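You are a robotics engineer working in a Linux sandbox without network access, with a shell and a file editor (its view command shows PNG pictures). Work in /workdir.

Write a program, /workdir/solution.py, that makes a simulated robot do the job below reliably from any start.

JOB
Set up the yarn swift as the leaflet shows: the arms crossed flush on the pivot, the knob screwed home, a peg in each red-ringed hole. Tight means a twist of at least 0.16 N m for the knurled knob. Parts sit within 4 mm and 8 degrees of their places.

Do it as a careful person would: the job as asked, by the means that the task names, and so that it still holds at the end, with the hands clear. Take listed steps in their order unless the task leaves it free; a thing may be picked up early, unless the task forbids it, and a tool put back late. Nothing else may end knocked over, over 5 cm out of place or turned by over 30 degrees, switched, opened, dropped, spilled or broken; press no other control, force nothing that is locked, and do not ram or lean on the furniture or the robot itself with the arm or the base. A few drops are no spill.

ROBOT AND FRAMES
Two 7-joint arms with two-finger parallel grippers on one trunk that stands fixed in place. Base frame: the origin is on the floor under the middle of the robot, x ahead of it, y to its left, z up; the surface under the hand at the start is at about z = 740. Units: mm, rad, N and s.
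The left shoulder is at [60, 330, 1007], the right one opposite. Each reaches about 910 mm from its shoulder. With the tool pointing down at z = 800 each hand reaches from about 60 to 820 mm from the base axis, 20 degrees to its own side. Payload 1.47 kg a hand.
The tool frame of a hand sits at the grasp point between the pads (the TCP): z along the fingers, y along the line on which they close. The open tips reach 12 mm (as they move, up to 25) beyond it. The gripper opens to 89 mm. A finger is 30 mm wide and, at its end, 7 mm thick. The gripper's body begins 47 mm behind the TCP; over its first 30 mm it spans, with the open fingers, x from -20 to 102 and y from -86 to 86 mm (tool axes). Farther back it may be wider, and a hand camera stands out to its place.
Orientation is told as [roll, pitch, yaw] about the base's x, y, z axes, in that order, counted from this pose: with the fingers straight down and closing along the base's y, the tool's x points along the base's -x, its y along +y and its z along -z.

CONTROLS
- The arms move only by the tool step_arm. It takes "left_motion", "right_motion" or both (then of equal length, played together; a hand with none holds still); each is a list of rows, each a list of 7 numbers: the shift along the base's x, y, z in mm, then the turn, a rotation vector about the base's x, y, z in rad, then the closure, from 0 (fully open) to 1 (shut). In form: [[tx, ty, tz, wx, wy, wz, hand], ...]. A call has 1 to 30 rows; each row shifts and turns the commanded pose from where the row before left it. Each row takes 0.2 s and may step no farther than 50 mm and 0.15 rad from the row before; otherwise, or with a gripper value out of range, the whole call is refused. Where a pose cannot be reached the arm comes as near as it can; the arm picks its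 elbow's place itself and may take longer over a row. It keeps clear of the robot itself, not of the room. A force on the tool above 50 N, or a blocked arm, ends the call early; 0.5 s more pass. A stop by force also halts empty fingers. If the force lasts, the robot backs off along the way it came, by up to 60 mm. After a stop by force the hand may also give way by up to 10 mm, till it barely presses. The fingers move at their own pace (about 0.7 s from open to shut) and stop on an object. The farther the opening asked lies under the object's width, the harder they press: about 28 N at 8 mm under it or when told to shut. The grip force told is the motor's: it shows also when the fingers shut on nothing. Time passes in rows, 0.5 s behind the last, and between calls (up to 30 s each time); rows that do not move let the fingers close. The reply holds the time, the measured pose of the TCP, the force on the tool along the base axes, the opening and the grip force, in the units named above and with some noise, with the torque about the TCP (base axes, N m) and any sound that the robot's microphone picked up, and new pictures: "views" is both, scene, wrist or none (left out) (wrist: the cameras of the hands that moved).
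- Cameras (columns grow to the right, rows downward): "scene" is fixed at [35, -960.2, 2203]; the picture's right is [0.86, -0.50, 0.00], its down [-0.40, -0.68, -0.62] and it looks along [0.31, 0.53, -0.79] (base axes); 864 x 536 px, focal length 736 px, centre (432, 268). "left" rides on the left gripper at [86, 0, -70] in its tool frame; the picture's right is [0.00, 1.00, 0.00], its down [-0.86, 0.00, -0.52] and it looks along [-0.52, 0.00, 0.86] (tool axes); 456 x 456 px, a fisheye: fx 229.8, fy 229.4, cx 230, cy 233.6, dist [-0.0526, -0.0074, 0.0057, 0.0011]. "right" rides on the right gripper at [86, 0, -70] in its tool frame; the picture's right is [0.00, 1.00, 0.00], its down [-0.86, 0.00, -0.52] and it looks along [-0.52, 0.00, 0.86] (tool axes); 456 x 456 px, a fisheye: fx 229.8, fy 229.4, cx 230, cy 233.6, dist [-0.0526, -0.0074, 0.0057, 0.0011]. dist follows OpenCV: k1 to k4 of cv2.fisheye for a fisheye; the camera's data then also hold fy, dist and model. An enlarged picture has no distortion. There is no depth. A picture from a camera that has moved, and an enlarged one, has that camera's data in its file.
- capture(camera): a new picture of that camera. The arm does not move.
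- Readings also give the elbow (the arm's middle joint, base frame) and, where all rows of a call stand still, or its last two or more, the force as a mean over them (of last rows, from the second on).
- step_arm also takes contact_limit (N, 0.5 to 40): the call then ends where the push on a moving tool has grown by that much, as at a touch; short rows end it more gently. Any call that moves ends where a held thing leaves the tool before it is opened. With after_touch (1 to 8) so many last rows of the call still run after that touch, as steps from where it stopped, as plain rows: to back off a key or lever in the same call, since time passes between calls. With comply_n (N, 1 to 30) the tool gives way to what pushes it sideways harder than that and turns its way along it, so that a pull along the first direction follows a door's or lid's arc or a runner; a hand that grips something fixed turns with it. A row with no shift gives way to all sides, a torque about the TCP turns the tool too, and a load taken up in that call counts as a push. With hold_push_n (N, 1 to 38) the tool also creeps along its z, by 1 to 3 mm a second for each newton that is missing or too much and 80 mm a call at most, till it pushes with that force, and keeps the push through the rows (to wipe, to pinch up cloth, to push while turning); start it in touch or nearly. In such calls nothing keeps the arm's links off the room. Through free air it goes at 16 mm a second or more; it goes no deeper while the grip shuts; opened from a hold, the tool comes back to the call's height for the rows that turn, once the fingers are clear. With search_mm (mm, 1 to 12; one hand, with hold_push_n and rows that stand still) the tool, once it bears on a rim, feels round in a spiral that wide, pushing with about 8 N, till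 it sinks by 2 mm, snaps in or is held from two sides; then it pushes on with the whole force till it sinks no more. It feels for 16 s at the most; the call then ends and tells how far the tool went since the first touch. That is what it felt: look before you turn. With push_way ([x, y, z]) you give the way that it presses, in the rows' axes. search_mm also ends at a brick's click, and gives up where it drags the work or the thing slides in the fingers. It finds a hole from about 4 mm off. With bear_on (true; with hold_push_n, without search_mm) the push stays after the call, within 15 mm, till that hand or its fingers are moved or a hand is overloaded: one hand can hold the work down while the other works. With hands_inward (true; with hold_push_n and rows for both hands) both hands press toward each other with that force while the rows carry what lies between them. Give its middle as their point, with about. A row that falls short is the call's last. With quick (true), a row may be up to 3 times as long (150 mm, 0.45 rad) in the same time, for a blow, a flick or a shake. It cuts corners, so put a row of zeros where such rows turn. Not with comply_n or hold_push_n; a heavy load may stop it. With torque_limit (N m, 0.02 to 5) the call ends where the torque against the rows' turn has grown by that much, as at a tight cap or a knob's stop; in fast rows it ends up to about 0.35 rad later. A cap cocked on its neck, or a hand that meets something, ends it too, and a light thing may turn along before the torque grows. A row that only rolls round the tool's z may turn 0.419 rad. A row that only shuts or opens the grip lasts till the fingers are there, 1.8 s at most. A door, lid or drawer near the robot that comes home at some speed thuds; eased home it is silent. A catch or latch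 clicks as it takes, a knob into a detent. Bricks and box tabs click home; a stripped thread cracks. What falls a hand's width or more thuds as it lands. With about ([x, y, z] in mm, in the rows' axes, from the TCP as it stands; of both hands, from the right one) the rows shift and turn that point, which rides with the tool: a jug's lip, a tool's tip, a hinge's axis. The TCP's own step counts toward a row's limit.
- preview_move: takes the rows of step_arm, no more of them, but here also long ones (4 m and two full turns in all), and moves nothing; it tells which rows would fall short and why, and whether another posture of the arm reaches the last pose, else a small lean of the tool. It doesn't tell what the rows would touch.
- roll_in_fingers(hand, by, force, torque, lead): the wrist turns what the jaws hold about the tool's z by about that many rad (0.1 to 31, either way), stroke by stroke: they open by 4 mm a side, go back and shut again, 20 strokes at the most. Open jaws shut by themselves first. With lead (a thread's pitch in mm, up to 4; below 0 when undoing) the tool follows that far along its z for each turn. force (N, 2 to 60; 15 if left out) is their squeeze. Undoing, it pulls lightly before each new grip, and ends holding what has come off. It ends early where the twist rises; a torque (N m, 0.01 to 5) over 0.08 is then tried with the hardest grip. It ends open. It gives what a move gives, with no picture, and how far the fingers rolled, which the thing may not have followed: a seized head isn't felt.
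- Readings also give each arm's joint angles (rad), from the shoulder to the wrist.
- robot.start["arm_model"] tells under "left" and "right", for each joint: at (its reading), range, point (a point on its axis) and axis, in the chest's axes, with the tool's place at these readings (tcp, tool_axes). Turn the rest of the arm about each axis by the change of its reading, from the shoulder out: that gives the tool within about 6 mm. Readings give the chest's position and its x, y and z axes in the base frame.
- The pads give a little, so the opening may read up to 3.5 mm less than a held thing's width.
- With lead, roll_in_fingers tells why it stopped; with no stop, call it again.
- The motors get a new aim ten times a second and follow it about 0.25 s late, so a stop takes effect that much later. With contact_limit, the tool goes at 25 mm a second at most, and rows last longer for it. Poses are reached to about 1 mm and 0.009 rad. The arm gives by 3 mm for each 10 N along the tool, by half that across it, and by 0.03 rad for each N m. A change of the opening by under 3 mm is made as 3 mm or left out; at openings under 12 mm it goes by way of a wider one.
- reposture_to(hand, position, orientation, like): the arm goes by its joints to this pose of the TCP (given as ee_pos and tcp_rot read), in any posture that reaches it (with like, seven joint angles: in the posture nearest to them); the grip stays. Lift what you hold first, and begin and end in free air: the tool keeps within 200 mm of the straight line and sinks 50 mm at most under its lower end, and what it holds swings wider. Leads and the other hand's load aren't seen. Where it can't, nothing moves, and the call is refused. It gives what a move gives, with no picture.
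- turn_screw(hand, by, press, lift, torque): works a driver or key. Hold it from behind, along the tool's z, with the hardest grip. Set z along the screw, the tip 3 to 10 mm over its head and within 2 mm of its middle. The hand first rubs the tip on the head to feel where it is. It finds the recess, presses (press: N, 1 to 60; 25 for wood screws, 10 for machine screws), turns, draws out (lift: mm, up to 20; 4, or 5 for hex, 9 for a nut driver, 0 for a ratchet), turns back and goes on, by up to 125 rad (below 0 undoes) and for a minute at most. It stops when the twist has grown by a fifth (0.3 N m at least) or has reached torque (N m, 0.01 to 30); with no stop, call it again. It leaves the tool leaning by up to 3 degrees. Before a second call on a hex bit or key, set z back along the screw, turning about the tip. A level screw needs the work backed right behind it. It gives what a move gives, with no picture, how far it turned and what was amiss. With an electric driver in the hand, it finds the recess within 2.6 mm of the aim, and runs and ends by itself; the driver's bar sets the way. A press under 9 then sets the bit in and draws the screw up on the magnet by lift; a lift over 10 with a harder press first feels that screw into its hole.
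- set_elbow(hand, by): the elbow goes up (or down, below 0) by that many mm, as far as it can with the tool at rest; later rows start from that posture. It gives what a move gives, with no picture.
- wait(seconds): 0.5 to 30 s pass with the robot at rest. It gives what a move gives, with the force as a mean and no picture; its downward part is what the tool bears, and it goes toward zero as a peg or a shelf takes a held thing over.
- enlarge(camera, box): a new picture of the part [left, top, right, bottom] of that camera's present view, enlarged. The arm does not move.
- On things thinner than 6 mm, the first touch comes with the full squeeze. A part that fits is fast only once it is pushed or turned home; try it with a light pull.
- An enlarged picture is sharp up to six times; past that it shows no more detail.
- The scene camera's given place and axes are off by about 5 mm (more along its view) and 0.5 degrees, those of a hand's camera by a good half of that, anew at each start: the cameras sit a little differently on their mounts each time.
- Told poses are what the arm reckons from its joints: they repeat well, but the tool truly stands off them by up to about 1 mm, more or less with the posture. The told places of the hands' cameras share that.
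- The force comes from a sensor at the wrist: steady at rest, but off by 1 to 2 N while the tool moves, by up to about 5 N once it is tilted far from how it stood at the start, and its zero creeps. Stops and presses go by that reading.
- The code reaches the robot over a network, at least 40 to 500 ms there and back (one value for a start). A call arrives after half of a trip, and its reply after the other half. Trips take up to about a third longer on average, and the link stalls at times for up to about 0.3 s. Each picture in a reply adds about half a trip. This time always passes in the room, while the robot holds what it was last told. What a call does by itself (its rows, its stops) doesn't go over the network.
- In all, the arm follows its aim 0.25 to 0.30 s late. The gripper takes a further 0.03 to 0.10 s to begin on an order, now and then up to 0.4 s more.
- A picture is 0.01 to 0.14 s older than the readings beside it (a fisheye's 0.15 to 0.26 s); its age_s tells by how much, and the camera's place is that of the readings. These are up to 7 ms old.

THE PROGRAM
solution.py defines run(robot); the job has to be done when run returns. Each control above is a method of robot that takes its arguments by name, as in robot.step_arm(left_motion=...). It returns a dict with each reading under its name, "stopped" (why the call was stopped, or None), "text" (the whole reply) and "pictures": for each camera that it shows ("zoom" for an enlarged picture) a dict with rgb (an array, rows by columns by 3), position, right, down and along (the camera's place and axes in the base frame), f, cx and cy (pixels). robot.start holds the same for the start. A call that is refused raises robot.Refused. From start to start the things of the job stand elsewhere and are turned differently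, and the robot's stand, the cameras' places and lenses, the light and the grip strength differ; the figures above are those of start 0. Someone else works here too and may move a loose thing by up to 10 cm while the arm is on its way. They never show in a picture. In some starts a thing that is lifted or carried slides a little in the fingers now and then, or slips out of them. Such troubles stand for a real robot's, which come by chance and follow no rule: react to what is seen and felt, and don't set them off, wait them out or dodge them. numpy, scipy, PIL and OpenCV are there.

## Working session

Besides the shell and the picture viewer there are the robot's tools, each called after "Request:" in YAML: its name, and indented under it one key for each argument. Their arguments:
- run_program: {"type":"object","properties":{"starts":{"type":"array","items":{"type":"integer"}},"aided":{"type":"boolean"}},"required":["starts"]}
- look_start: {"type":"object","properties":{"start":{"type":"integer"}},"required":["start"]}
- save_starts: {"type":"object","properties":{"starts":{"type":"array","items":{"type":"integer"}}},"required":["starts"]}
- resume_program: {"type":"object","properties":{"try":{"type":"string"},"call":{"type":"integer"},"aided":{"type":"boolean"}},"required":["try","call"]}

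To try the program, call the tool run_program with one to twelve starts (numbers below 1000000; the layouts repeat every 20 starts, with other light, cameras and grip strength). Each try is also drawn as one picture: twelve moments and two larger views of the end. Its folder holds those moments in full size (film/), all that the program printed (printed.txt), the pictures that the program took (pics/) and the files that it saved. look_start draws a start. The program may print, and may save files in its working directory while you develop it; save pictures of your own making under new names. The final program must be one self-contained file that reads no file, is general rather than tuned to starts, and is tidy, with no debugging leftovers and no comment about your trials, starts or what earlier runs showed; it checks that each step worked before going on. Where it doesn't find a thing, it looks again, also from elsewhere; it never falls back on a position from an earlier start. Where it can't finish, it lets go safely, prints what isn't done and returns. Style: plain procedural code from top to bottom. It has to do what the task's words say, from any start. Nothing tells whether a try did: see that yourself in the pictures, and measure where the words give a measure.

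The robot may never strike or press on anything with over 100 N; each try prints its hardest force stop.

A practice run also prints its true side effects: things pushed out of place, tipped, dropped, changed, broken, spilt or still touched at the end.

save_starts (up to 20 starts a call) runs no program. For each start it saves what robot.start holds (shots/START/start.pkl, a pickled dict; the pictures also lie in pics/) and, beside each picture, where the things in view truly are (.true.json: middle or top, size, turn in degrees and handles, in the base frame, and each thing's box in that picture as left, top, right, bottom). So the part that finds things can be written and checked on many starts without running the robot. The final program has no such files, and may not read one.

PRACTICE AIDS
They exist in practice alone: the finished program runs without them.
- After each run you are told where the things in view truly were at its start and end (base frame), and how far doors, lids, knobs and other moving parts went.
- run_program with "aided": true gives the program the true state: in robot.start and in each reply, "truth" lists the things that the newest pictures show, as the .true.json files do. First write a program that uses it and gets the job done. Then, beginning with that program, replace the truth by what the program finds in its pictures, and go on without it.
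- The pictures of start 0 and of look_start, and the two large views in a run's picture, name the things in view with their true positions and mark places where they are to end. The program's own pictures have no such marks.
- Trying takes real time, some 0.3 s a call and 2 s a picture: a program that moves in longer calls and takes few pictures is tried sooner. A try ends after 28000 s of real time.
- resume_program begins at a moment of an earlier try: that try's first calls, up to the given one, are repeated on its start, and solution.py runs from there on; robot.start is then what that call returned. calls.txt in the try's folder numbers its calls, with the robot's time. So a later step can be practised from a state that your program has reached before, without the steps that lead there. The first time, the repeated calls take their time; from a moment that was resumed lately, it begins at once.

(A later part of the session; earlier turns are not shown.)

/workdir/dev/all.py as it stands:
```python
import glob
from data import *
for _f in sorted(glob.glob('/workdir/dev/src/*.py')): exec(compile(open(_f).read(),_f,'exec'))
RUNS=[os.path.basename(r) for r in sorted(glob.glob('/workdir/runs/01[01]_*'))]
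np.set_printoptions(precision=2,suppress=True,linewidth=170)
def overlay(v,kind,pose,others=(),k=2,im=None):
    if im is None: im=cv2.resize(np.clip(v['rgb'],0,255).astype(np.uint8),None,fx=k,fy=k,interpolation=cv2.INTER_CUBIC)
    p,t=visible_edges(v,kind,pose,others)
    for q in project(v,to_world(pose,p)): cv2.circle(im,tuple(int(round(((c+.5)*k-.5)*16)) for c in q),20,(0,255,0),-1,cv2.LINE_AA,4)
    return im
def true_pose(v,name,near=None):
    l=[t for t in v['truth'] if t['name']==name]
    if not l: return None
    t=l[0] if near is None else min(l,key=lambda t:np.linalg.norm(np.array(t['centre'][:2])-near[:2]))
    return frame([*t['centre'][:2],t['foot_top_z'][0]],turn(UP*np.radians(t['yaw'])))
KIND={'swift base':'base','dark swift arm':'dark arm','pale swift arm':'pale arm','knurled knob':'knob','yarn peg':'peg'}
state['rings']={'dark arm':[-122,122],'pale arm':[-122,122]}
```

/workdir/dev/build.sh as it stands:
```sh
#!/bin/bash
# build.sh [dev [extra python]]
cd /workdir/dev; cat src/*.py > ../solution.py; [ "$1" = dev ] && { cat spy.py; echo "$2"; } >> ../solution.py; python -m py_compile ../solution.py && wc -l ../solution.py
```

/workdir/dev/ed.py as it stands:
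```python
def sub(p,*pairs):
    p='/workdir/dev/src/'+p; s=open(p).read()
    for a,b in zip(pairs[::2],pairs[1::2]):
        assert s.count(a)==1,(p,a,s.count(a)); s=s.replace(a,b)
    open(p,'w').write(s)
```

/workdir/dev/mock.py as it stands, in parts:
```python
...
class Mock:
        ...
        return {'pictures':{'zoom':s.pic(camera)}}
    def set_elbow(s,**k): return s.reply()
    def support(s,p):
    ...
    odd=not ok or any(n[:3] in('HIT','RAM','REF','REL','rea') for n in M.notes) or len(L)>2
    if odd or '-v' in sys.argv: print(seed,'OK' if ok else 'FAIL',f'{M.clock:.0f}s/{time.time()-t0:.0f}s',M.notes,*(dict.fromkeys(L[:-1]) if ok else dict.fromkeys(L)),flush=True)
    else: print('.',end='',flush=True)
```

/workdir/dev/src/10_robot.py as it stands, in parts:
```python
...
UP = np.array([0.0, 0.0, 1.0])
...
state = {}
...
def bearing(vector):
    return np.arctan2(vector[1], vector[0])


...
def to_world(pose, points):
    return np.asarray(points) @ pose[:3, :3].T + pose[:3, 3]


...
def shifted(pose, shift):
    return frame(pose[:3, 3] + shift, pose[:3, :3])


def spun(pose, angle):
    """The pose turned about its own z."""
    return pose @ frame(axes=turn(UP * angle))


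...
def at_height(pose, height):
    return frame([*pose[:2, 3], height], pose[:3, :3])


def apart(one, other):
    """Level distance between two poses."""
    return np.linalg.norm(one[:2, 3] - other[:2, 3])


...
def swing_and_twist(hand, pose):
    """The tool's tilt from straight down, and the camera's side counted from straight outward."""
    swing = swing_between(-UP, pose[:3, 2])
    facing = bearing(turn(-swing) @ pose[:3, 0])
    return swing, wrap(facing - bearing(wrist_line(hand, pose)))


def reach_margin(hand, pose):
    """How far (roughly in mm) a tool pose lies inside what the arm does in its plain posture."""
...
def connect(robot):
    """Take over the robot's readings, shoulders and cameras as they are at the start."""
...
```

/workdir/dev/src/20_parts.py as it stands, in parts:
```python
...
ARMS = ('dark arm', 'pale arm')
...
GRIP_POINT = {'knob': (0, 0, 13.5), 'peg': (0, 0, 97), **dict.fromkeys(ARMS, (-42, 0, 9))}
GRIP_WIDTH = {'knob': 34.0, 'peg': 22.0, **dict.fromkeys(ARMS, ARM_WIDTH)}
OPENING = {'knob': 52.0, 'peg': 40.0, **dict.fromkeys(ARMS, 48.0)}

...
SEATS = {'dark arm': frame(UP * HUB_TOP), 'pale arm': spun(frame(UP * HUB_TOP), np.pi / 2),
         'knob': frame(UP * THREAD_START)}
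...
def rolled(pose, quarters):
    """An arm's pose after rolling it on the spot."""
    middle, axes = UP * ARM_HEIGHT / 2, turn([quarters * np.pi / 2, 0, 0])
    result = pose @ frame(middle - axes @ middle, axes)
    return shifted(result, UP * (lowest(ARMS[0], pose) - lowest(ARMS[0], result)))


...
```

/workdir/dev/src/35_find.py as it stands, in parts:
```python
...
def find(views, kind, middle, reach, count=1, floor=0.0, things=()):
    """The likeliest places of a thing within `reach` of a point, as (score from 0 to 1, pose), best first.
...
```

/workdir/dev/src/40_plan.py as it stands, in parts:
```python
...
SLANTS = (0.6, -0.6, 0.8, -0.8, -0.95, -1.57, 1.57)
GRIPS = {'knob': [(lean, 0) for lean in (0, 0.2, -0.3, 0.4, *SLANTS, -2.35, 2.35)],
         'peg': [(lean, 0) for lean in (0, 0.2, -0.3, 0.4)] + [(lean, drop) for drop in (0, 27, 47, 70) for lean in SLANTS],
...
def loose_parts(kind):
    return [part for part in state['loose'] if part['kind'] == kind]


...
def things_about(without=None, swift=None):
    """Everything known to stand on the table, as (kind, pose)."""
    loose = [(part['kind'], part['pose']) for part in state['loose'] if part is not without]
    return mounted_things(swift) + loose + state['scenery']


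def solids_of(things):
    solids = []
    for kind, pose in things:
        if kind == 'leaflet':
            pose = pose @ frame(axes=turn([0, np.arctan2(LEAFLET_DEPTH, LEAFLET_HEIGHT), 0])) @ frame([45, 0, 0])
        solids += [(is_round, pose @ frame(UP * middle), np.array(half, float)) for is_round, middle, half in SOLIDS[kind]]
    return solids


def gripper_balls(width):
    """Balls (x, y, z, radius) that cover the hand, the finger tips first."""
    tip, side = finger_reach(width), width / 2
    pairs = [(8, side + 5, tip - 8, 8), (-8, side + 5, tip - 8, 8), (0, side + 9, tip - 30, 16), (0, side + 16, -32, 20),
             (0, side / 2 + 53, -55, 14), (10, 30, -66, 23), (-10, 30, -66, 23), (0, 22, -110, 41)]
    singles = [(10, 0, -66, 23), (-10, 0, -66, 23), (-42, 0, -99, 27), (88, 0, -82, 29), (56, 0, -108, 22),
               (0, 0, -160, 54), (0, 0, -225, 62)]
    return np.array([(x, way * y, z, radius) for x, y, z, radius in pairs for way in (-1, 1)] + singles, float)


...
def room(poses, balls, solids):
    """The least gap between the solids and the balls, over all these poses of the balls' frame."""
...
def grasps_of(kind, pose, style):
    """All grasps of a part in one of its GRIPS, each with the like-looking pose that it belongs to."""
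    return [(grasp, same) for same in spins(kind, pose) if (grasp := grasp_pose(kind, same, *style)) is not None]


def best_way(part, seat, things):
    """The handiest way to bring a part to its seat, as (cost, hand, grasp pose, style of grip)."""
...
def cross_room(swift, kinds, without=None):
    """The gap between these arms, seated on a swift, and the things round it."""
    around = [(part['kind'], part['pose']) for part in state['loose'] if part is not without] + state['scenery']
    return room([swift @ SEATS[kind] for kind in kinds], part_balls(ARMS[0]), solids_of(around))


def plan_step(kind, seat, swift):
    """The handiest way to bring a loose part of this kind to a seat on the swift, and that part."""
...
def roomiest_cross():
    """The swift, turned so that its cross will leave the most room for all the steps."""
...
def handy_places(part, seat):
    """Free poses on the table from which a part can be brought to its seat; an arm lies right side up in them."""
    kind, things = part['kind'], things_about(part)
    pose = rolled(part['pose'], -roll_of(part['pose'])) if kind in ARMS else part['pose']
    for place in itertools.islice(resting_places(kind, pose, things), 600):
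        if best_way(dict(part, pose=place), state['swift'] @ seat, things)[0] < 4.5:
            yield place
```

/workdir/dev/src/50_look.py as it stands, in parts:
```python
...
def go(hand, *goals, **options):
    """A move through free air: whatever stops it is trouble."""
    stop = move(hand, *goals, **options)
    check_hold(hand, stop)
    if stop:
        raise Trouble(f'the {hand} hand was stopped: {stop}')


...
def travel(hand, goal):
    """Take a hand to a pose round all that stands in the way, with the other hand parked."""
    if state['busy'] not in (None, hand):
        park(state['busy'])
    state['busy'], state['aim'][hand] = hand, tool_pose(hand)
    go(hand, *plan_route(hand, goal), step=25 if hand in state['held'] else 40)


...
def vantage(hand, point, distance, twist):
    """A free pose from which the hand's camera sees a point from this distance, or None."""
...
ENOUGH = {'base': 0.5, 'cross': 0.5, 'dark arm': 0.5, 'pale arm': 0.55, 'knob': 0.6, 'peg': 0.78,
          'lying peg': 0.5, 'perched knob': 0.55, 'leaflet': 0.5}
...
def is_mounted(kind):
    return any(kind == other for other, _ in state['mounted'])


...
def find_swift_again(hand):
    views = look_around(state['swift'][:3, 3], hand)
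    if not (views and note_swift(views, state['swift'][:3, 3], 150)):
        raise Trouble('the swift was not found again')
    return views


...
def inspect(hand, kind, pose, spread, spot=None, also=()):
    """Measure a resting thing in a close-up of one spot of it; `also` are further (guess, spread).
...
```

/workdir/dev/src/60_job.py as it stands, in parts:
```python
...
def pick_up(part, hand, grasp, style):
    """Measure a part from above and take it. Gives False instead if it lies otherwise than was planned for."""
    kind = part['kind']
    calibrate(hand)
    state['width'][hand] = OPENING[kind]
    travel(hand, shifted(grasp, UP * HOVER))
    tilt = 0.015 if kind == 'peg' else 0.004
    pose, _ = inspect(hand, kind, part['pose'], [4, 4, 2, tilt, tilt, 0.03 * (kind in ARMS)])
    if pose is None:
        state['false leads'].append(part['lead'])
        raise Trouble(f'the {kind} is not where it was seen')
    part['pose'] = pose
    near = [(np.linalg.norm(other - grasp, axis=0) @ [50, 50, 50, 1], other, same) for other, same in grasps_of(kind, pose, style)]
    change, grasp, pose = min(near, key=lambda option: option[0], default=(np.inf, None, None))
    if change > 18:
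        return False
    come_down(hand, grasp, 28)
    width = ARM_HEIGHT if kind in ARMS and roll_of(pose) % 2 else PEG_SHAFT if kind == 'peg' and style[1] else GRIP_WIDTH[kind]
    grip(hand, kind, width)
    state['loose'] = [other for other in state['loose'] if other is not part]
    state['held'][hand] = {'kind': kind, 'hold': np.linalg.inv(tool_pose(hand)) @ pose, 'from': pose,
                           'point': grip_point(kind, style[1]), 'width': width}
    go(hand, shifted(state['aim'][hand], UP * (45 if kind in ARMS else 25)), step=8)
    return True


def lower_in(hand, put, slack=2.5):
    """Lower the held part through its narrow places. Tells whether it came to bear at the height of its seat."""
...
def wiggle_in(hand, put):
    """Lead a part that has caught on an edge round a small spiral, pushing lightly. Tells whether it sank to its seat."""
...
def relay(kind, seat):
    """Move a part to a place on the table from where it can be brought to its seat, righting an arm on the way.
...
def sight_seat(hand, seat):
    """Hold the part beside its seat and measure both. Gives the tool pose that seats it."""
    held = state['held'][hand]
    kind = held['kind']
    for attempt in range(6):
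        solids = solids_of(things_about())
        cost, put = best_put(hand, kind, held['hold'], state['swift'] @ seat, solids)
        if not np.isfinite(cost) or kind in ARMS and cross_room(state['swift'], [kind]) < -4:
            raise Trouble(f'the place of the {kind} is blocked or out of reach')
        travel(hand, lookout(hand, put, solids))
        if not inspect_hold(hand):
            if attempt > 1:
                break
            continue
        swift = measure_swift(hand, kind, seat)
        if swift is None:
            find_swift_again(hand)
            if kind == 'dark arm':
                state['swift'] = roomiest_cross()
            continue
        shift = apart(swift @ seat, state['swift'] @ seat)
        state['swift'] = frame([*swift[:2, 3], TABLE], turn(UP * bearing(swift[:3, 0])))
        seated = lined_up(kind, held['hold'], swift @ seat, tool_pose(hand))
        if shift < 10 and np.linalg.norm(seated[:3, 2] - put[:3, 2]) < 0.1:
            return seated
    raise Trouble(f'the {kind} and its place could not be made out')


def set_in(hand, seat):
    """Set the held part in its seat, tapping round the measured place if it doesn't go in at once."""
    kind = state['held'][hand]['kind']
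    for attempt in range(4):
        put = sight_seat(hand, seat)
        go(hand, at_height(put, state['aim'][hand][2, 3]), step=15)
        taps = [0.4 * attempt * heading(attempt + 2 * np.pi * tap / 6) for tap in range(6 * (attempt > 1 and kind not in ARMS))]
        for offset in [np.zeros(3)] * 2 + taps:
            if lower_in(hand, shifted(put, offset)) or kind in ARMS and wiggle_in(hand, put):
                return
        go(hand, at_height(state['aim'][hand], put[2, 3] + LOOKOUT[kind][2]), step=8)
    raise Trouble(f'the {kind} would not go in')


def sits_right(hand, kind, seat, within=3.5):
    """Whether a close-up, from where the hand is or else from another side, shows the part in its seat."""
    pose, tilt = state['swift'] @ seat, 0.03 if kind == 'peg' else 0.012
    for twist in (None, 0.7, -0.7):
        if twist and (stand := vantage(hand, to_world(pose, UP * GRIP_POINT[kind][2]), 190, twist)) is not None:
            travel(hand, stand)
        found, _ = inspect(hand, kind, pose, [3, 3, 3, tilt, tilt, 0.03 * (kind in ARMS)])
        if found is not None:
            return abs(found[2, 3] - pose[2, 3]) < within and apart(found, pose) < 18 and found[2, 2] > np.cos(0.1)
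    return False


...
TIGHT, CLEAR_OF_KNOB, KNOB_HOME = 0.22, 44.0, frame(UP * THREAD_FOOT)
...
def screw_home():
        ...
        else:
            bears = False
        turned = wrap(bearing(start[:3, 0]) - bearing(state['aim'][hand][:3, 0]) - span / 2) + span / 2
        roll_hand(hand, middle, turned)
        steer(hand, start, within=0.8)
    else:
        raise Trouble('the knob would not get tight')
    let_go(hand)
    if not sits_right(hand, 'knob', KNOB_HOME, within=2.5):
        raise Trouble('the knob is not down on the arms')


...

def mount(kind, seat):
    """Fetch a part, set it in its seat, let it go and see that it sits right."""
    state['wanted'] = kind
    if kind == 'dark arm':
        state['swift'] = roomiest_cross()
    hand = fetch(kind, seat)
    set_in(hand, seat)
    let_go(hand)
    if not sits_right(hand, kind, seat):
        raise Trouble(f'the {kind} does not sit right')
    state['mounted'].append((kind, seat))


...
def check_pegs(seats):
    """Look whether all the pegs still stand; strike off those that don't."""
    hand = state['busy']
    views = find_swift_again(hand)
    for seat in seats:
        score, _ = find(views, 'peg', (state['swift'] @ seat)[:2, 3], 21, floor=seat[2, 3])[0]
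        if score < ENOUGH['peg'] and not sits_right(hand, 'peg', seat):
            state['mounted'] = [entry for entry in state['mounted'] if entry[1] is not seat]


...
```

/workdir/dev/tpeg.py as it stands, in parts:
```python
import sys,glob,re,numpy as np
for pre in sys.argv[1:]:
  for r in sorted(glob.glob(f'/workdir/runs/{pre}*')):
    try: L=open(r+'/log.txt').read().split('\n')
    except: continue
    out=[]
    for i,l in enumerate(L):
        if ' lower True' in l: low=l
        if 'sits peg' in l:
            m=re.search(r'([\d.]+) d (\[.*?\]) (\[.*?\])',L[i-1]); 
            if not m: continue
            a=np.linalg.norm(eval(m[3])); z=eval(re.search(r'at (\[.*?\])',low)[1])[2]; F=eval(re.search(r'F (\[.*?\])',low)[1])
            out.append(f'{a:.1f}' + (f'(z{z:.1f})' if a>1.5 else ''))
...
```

Request:
resume_program:
  try: "037_start114"
  call: 291

```text
start 114: the program ran to its end; ended at 580 s after 16 calls; force stops 0; side effects: none; picture: runs/039_start114/film.png
truly, at the start (base frame, mm): swift base middle [641.0, -174.0, 781.0], turned 118.0 degrees; dark swift arm middle [583.0, 0.0, 749.0], turned -9.0 degrees; pale swift arm middle [557.0, 148.0, 749.0], turned -1.0 degrees; yarn peg middle [563.0, -397.0, 800.0], turned -74.0 degrees; yarn peg middle [613.0, -383.0, 800.0], turned -74.0 degrees; yarn peg middle [663.0, -369.0, 800.0], turned -74.0 degrees; yarn peg middle [713.0, -354.0, 800.0], turned -74.0 degrees; knurled knob middle [780.0, -394.0, 751.0], turned 0.0 degrees; knob nut middle [458.0, 288.0, 752.0], turned -90.0 degrees; knob nut middle [458.0, 350.0, 752.0], turned -90.0 degrees; basket hoop middle [618.0, 330.0, 747.0], turned 0.0 degrees; peg holder middle [638.0, -376.0, 750.0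], turned -74.0 degrees
truly, at the end (base frame, mm): swift base middle [641.0, -174.0, 781.0], turned 118.0 degrees; dark swift arm middle [641.0, -174.0, 799.0], turned 45.0 degrees; pale swift arm middle [642.0, -174.0, 799.0], turned -44.0 degrees; yarn peg middle [556.0, -261.0, 848.0], turned -148.0 degrees; yarn peg middle [554.0, -89.0, 848.0], turned 13.0 degrees; yarn peg middle [729.0, -259.0, 848.0], turned -27.0 degrees; yarn peg middle [728.0, -88.0, 848.0], turned -100.0 degrees; knurled knob middle [641.0, -174.0, 820.0], turned -107.0 degrees; peg holder middle [638.0, -376.0, 750.0], turned -74.0 degrees; felt carrot middle [463.0, 669.0, 798.0], turned -90.0 degrees; felt carrot middle [463.0, 725.0, 798.0], turned -90.0 degrees; leaflet middle [893.0, -141.0, 873.0], turned -86.0 degrees; basket handle middle [463.0, 510.0, 757.0], turned -90.0 degrees; carrot holder middle [463.0, 725.0, 750.0], turned -90.0 degrees; yellow picket middle [562.0, 724.0, 791.0], turned -90.0 degrees
w [(0.91, -0.2, -1.0), (0.92, 0.7, -6.3), (0.88, 0.0, 0.4), (0.91, -1.6, -5.0), (0.91, 0.1, -0.3), (0.9, 0.1, -0.3), (0.9, 0.1, -0.3)]
```

```bash
cd /workdir/dev; cat > t4.py <<'E'
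import mock as K,sys
from mock import *
for L in range(20):
    K.M=M=Mock(L,'none'); res=[]
    for rep in range(6):
        rng=np.random.default_rng(rep); N=lambda q:shifted(q,np.r_[rng.normal(size=2)*2.5,0])
        connect(M); state['busy']='right'
        state['swift']=N(at_height(M.base['pose'],740)); state['loose']=[dict(kind=p['kind'],pose=N(p['pose']),fallen=False) for p in M.parts if p['kind']!='base']
        state['scenery']=[('leaflet',l) for l in M.leaf]+[('holder',h) for h in M.holes]
        state['swift']=roomiest_cross(); out=[]
        for k in ARMS+('knob',):
            (c,h,g,st),part=plan_step(k,SEATS[k],state['swift']); out.append(c)
            state['loose']=[p for p in state['loose'] if p['kind']!=k]; state['mounted'].append((k,SEATS[k]))
        res.append(out)
    print(L,np.min(res,0).round(1),np.max(res,0).round(1),st,flush=True)
E
OMP_NUM_THREADS=1 python t4.py
```

```text
0 [0.8 1.3 0.8] [0.9 1.3 0.8] (0, 0)
1 [1.1 1.2 0.9] [1.2 1.4 0.9] (0, 0)
2 [1.5 1.2 0.8] [1.6 1.2 0.8] (0, 0)
3 [1.  1.8 0.9] [1.2 1.8 0.9] (0, 0)
4 [0.9 1.4 1.1] [0.9 1.4 1.1] (0, 0)
5 [1.5 1.4 1.2] [1.5 1.4 1.2] (0, 0)
6 [1.  1.3 1.2] [1.  1.3 1.2] (0.2, 0)
7 [0.9 1.6 1. ] [1.  1.6 1.1] (0, 0)
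8 [1.  1.7 0.8] [1.1 1.7 0.8] (0, 0)
9 [0.7 1.2 1.3] [0.7 1.2 1.3] (0, 0)
10 [1.3 1.4 1.5] [1.3 1.5 1.7] (0.2, 0)
11 [0.8 1.3 1.1] [0.9 1.3 1.2] (0, 0)
12 [1.5 1.9 1.1] [1.5 1.9 1.1] (0, 0)
13 [0.9 1.3 1.1] [1.  1.3 1.2] (0, 0)
14 [0.7 1.1 1.9] [0.7 1.2 inf] (0.2, 0)
15 [1.1 1.5 1. ] [1.1 1.6 1.3] (0, 0)
16 [0.8 1.5 0.8] [0.9 1.7 1. ] (0, 0)
17 [1.  1.2 1.9] [1.  1.3 inf] (-0.3, 0)
18 [1.2 2.4 1.8] [1.3 2.5 1.9] (-0.3, 0)
19 [1.3 2.9 1.5] [1.4 3.1 1.7] (0.2, 0)
```

```bash
cd /workdir/dev; cat > t5.py <<'E'
import mock as K,sys
from mock import *
for L in (14,17):
    K.M=M=Mock(L,'none'); connect(M); state['busy']='right'
    state['swift']=at_height(M.base['pose'],740); state['loose']=[dict(kind=p['kind'],pose=p['pose'],fallen=False) for p in M.parts if p['kind']!='base']
    state['scenery']=[('leaflet',l) for l in M.leaf]+[('holder',h) for h in M.holes]
    part=loose_parts('knob')[0]
    if L==17:
        for a in np.arange(0,np.pi/2,np.pi/24):
            sw=spun(state['swift'],a); th=[t for t in things_about(part) if t[0] not in ARMS]+[(k,sw@SEATS[k]) for k in ARMS]
            b=best_way(part,sw@SEATS['knob'],th); print(round(np.degrees(bearing(sw[:3,0]))),round(cross_room(sw,ARMS),1),round(b[0],1),b[3],end=' | ')
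        print()
    state['swift']=roomiest_cross(); print('cross',np.degrees(bearing(state['swift'][:3,0])))
    state['loose']=[p for p in state['loose'] if p['kind'] not in ARMS]; state['mounted']+=[(k,SEATS[k]) for k in ARMS]
    sol=solids_of(things_about(part))
    for lean in (-.6,-.3,0,.1,.2,.3,.4,.6,.8):
        o=[]
        for g,q in grasps_of('knob',part['pose'],(lean,0)):
            m=min(reach_margin('right',g),reach_margin('right',shifted(g,UP*55))); gap=room([shifted(g,UP*l) for l in (0,18,36,55)],gripper_balls(52),sol)
            if m>-8 and gap>-5: o.append((round(np.degrees(swing_and_twist('right',g)[1])),round(m),round(gap)))
        print(L,lean,o)
E
OMP_NUM_THREADS=1 python t5.py
```

```text
cross -137.0
14 -0.6 [(-120, 70, -4), (-104, 38, 2), (-88, 1, 0)]
14 -0.3 [(-109, 18, -1), (-94, -1, 0)]
14 0 []
14 0.1 [(5, 14, 6), (21, 13, 8), (36, 10, 2), (82, -7, 0), (-72, -3, 9), (-57, 3, 4)]
14 0.2 [(5, 40, 2), (22, 37, 1), (38, 30, 0), (84, -4, 0), (-74, 5, 1), (-58, 17, 1)]
14 0.3 [(71, 18, -1), (86, -1, 0)]
14 0.4 [(73, 26, 2), (88, 0, 0)]
14 0.6 [(60, 70, -4), (76, 38, 2), (92, 1, 0)]
14 0.8 [(63, 84, 0), (80, 43, 2), (95, -3, 2)]
-89 -11.0 1.3 (0, 0) | -82 -3.8 inf None | -74 -11.0 inf None | -67 -11.0 inf None | -59 -3.6 inf None | -52 11.1 2.2 (-0.3, 0) | -44 -11.0 1.1 (0, 0) | -37 -11.0 1.0 (0, 0) | -29 -10.8 0.9 (0, 0) | -22 -11.0 1.0 (0, 0) | -14 -5.9 1.0 (0, 0) | -7 -11.0 1.1 (0, 0) | 
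cross 38.49999999999998
17 -0.6 [(-76, 124, -2), (-62, 98, 5), (-49, 63, 3), (-37, 33, -4)]
17 -0.3 [(-83, 84, -3), (-68, 105, 4), (-54, 108, 2), (-41, 92, -5)]
17 0 [(104, 66, 0), (119, 66, -3), (-76, 66, 0), (-61, 66, -3)]
17 0.1 [(107, 77, 4), (122, 84, 1), (-78, 61, -5)]
17 0.2 [(95, 74, -3), (109, 90, 4), (124, 88, 2)]
17 0.3 [(97, 84, -3), (112, 105, 4), (126, 81, 2), (139, 33, -5)]
17 0.4 [(100, 95, -3), (114, 118, 5), (128, 75, 2), (141, 28, -5)]
17 0.6 [(104, 124, -2), (118, 98, 5), (131, 63, 3), (143, 20, -4)]
17 0.8 [(108, 122, -2), (121, 75, 6), (133, 33, 4), (145, -4, -4)]
```

```bash
cd /workdir/dev; python - <<'E'
from ed import sub
sub('40_plan.py',"""    pairs = [(8, side + 5, tip - 8, 8), (-8, side + 5, tip - 8, 8), (0, side + 9, tip - 30, 16), (0, side + 16, -32, 20),
             (0, side / 2 + 53, -55, 14), (10, 30, -66, 23), (-10, 30, -66, 23), (0, 22, -110, 41)]
""","""    pairs = [(8, side + 5, tip - 8, 8), (-8, side + 5, tip - 8, 8), (7, side + 6, tip - 24, 10),
             (-7, side + 6, tip - 24, 10), (0, side + 7, -20, 16), (0, side + 21, -38, 17),
             (0, side / 2 + 53, -55, 14), (10, 30, -66, 23), (-10, 30, -66, 23), (0, 22, -110, 41)]
""","GRIPS = {'knob': [(lean, 0) for lean in (0, 0.2, -0.3, 0.4,","GRIPS = {'knob': [(lean, 0) for lean in (0, 0.1, 0.2, -0.3, 0.4,")
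sub('20_parts.py',"OPENING = {'knob': 52.0, 'peg': 40.0,","OPENING = {'knob': 47.0, 'peg': 37.0,")
sub('60_job.py','''def sits_right(hand, kind, seat, within=3.5):
    """Whether a close-up, from where the hand is or else from another side, shows the part in its seat."""
    pose, tilt = state['swift'] @ seat, 0.03 if kind == 'peg' else 0.012
    for twist in (None, 0.7, -0.7):
        if twist and (stand := vantage(hand, to_world(pose, UP * GRIP_POINT[kind][2]), 190, twist)) is not None:
            travel(hand, stand)
        found, _ = inspect(hand, kind, pose, [3, 3, 3, tilt, tilt, 0.03 * (kind in ARMS)])
        if found is not None:
            return abs(found[2, 3] - pose[2, 3]) < within and apart(found, pose) < 18 and found[2, 2] > np.cos(0.1)
    return False
''','''def sits_right(hand, kind, pose, within=3.5):
    """Whether a close-up shows the part upright in its place: from where the hand is, or else from
    another side once the part has had time to come to rest."""
    tilt = 0.04 if kind == 'peg' else 0.012
    for twist in (None, 0.7, -0.7):
        if twist:
            state['robot'].wait(seconds=5)
            if (stand := vantage(hand, to_world(pose, UP * GRIP_POINT[kind][2]), 190, twist)) is not None:
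                travel(hand, stand)
        found, _ = inspect(hand, kind, pose, [3, 3, 3, tilt, tilt, 0.03 * (kind in ARMS)])
        if found is not None and abs(found[2, 3] - pose[2, 3]) < within and apart(found, pose) < 18:
            if found[2, 2] > np.cos(0.06):
                return True
    return False
''',"sits_right(hand, 'knob', KNOB_HOME, within","sits_right(hand, 'knob', state['swift'] @ KNOB_HOME, within",
"    if not sits_right(hand, kind, seat):","    if not sits_right(hand, kind, state['swift'] @ seat):",
'''    """Look whether all the pegs still stand; strike off those that don't."""
    hand = state['busy']
    views = find_swift_again(hand)
    for seat in seats:
        score, _ = find(views, 'peg', (state['swift'] @ seat)[:2, 3], 21, floor=seat[2, 3])[0]
        if score < ENOUGH['peg'] and not sits_right(hand, 'peg', seat):
''','''    """Look whether all the pegs still stand upright; strike off those that don't."""
    hand = state['busy']
    state['robot'].wait(seconds=8)
    views = find_swift_again(hand)
    for seat in seats:
        score, pose = find(views, 'peg', (state['swift'] @ seat)[:2, 3], 21, floor=seat[2, 3])[0]
        if not sits_right(hand, 'peg', pose if score > ENOUGH['peg'] else state['swift'] @ seat):
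''',
"""            if lower_in(hand, shifted(put, offset)) or kind in ARMS and wiggle_in(hand, put):
                return
""","""            if lower_in(hand, shifted(put, offset)) or kind in ARMS and wiggle_in(hand, put):
                if kind == 'peg':
                    go(hand, shifted(state['aim'][hand], UP * np.clip(put[2, 3] - state['aim'][hand][2, 3], 0, 3)), step=0.7)
                return
""",
'''    """Set the held part in its seat, tapping round the measured place if it doesn't go in at once."""''',
'''    """Set the held part in its seat, tapping round the measured place if it doesn't go in at once.
    A peg has rocked the cross down, which is eased back."""''')
E
sed -i "s/    def set_elbow(s,\*\*k): return s.reply()/    def set_elbow(s,**k): return s.reply()\n    def wait(s,seconds): s.clock+=seconds; return s.reply()/" mock.py
export OMP_NUM_THREADS=1; (python mock.py none 0 20 > /tmp/m1.txt 2>&1 &) ; python t4.py | grep "^1[2479] "; cat /tmp/m1.txt
```

```text
12 [1.5 2.  1.1] [1.5 2.  1.1] (0, 0)
14 [0.7 1.1 1.7] [0.7 1.2 2.3] (0.1, 0)
17 [1.  1.2 1.8] [1.  1.3 inf] (0, 0)
19 [1.3 2.9 1.6] [1.3 3.1 1.8] (0.2, 0)
....................
```

```bash
cd /workdir/dev; python - <<'E'
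from ed import sub
sub('40_plan.py','''def solids_of(things):''','''def arms_to_come():
    return [(arm, state['swift'] @ SEATS[arm]) for arm in ARMS if not is_mounted(arm)]


def solids_of(things):''',
"""    kind, things = part['kind'], things_about(part)
    pose = rolled(""","""    kind = part['kind']
    things = things_about(part) + ([] if kind in ARMS else arms_to_come())
    pose = rolled(""")
sub('60_job.py','''def mount(kind, seat):''','''def make_room():
    """Choose how the cross is to lie, and move the knob aside if the arms would make it hard to get at."""
    state['swift'] = roomiest_cross()
    for part in loose_parts('knob'):
        now, later = (best_way(part, state['swift'] @ SEATS['knob'], things_about(part) + arms)[0]
                      for arms in ([], arms_to_come()))
        if later > now + 0.7 and relay('knob', SEATS['knob']):
            state['swift'] = roomiest_cross()


def mount(kind, seat):''',"""    if kind == 'dark arm':
        state['swift'] = roomiest_cross()
    hand = fetch""","""    if kind == 'dark arm':
        make_room()
    hand = fetch""")
E
export OMP_NUM_THREADS=1; sed -i "s/    if odd or '-v' in sys.argv: print(seed,'OK' if ok else 'FAIL',/    if odd or '-v' in sys.argv: print(seed,'OK' if ok else 'FAIL',M.grips,/" mock.py;  (python mock.py none 0 40 -v > /tmp/m1.txt 2>&1 &) ; python mock.py shove 40 100 | cut -c1-300; echo; grep -v " OK 7 " /tmp/m1.txt
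```

```text
............................................................

17 OK 8 413s/5s []
37 OK 8 416s/5s []
```

```bash
cd /workdir/dev; awk '$1+0>=105 && $1+0<=215' ../runs/037_start103/log.txt | grep -v "stop\|find" | cut -c1-140; echo; awk '$1+0>=85 && $1+0<=165' ../runs/037_start114/log.txt | grep -v "stop\|find" | cut -c1-140
```

```text
107s  grip right 32.1 [0.2, 0.2, -0.1] [-1.7, -1.19, 2.28, 1.06, 0.85, 1.22, 0.7]
109s pick True dark arm right lean (0, 0) w 32.1 F 28.0 twist -1.05
112s  fit 7 dark arm held 0.95 d [0.51, 0.98, 0.28] [0.02, 0.11, -0.11] at [297.47, 122.47, 835.23]
112s  fit 8 base  0.82 d [0.77, -1.71, 0.43] [-0.03, -0.13, -0.0] at [338.71, 70.59, 740.43]
118s  steer [-0.25, 0.31, -0.12]
121s  lower False at [0.72, -0.41, 18.08] F [-0.1, 0.4, -1.1]
128s  wiggle True at [0.22, -0.41, -0.12] F [-0.6, -0.2, 2.8]
132s  fit 9 dark arm  0.93 d [-0.4, -0.16, 0.34] [-0.09, 0.14, 0.26] at [338.48, 70.17, 790.34]
132s sits dark arm True
142s  fit 10 pale arm  0.94 d [3.85, -4.5, 0.36] [0.02, 0.14, 1.29] at [473.07, 342.11, 740.36]
143s  steer [0.49, -0.19, 0.25]
147s  grip left 32.1 [0.1, 0.3, 1.7] [-0.27, 0.27, 0.25, 2.32, -0.16, 0.86, -0.06]
149s pick True pale arm left lean (-0.3, 0) w 32.1 F 28.0 twist -0.17
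152s  fit 11 pale arm held 0.86 d [-0.54, 0.01, -0.51] [0.12, 0.06, 0.08] at [389.06, 110.21, 835.31]
152s  fit 12 dark arm  0.92 d [-1.63, 0.97, 0.48] [-0.56, 0.9, 1.33] at [336.72, 70.05, 790.48]
161s  steer [0.28, -0.42, 0.18]
167s  steer [0.32, 0.41, -0.32]
168s  lower False at [0.65, -0.13, 8.44] F [2.5, 2.1, 0.3]
175s  wiggle False at [0.45, 0.07, 8.14] F [2.5, 2.4, 0.2]
178s  steer [0.27, 0.17, -0.14]
180s  lower False at [0.15, -0.23, 9.04] F [2.4, 2.7, -0.5]
186s  wiggle False at [0.25, -0.23, 8.04] F [3.0, 4.6, 2.7]
190s  fit 13 pale arm held 0.85 d [-0.08, 0.0, -0.4] [0.17, -0.96, 0.11] at [387.33, 110.44, 836.59]
190s  fit 14 dark arm  0.9 d [1.47, 0.15, 0.45] [-0.67, 0.73, 0.26] at [337.41, 69.91, 790.45]
194s  steer [-0.01, 0.04, 0.02]
196s  lower False at [0.19, 0.22, 21.22] F [0.3, 0.4, -0.8]
202s  wiggle False at [0.19, 0.22, 6.02] F [-1.1, 2.1, -0.5]
204s  steer [0.02, -0.19, 0.67]
205s  lower False at [0.19, 0.22, 10.12] F [-0.4, 0.9, -0.5]
212s  wiggle True at [-0.11, 0.02, -0.48] F [-1.1, 2.6, 1.0]
215s  fit 15 pale arm  0.92 d [0.62, -0.58, -0.09] [0.26, 0.53, 0.03] at [337.38, 69.73, 789.91]
215s sits pale arm True

94s  fit 6 dark arm  0.95 d [1.42, -2.03, 0.59] [-0.03, -0.11, -0.39] at [582.85, 0.22, 740.59]
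99s  steer [0.15, -0.52, -0.12]
103s  grip right 32.1 [0.2, -0.2, 0.2] [0.13, 0.74, 0.57, 1.71, -0.51, 0.83, 1.07]
105s pick True dark arm right lean (0, 0) w 32.1 F 20.0 twist -0.76
108s  fit 7 dark arm held 0.95 d [-0.1, 0.1, -0.62] [-0.01, 0.09, -0.12] at [594.82, -128.64, 835.19]
108s  fit 8 base  0.86 d [0.05, 0.78, -0.03] [0.09, 0.17, -0.0] at [640.79, -173.73, 739.97]
116s  steer [-0.44, 0.08, 0.84]
122s  lower False at [-0.1, 0.16, 5.36] F [0.1, -0.3, -1.1]
129s  wiggle False at [-0.4, 0.76, 3.96] F [0.0, -0.1, 0.8]
133s  steer [0.4, 0.12, 0.02]
138s  lower False at [0.0, 0.46, 4.76] F [-0.1, -0.2, -1.0]
145s  wiggle False at [0.2, 0.36, 3.46] F [-0.8, 0.3, 2.2]
148s  fit 9 dark arm held 0.96 d [0.07, 0.01, -2.12] [0.2, 1.41, 0.1] at [686.81, -220.12, 832.48]
148s  fit 10 base  0.9 d [-0.22, 0.29, 0.07] [0.1, 0.19, 0.0] at [640.26, -173.73, 740.07]
158s  steer [0.52, -0.12, -0.43]
164s  lower True at [0.44, -0.19, -0.18] F [0.1, 0.0, 0.2]
```

```bash
cd /workdir/dev
./build.sh dev
```

```text
1806 ../solution.py
```

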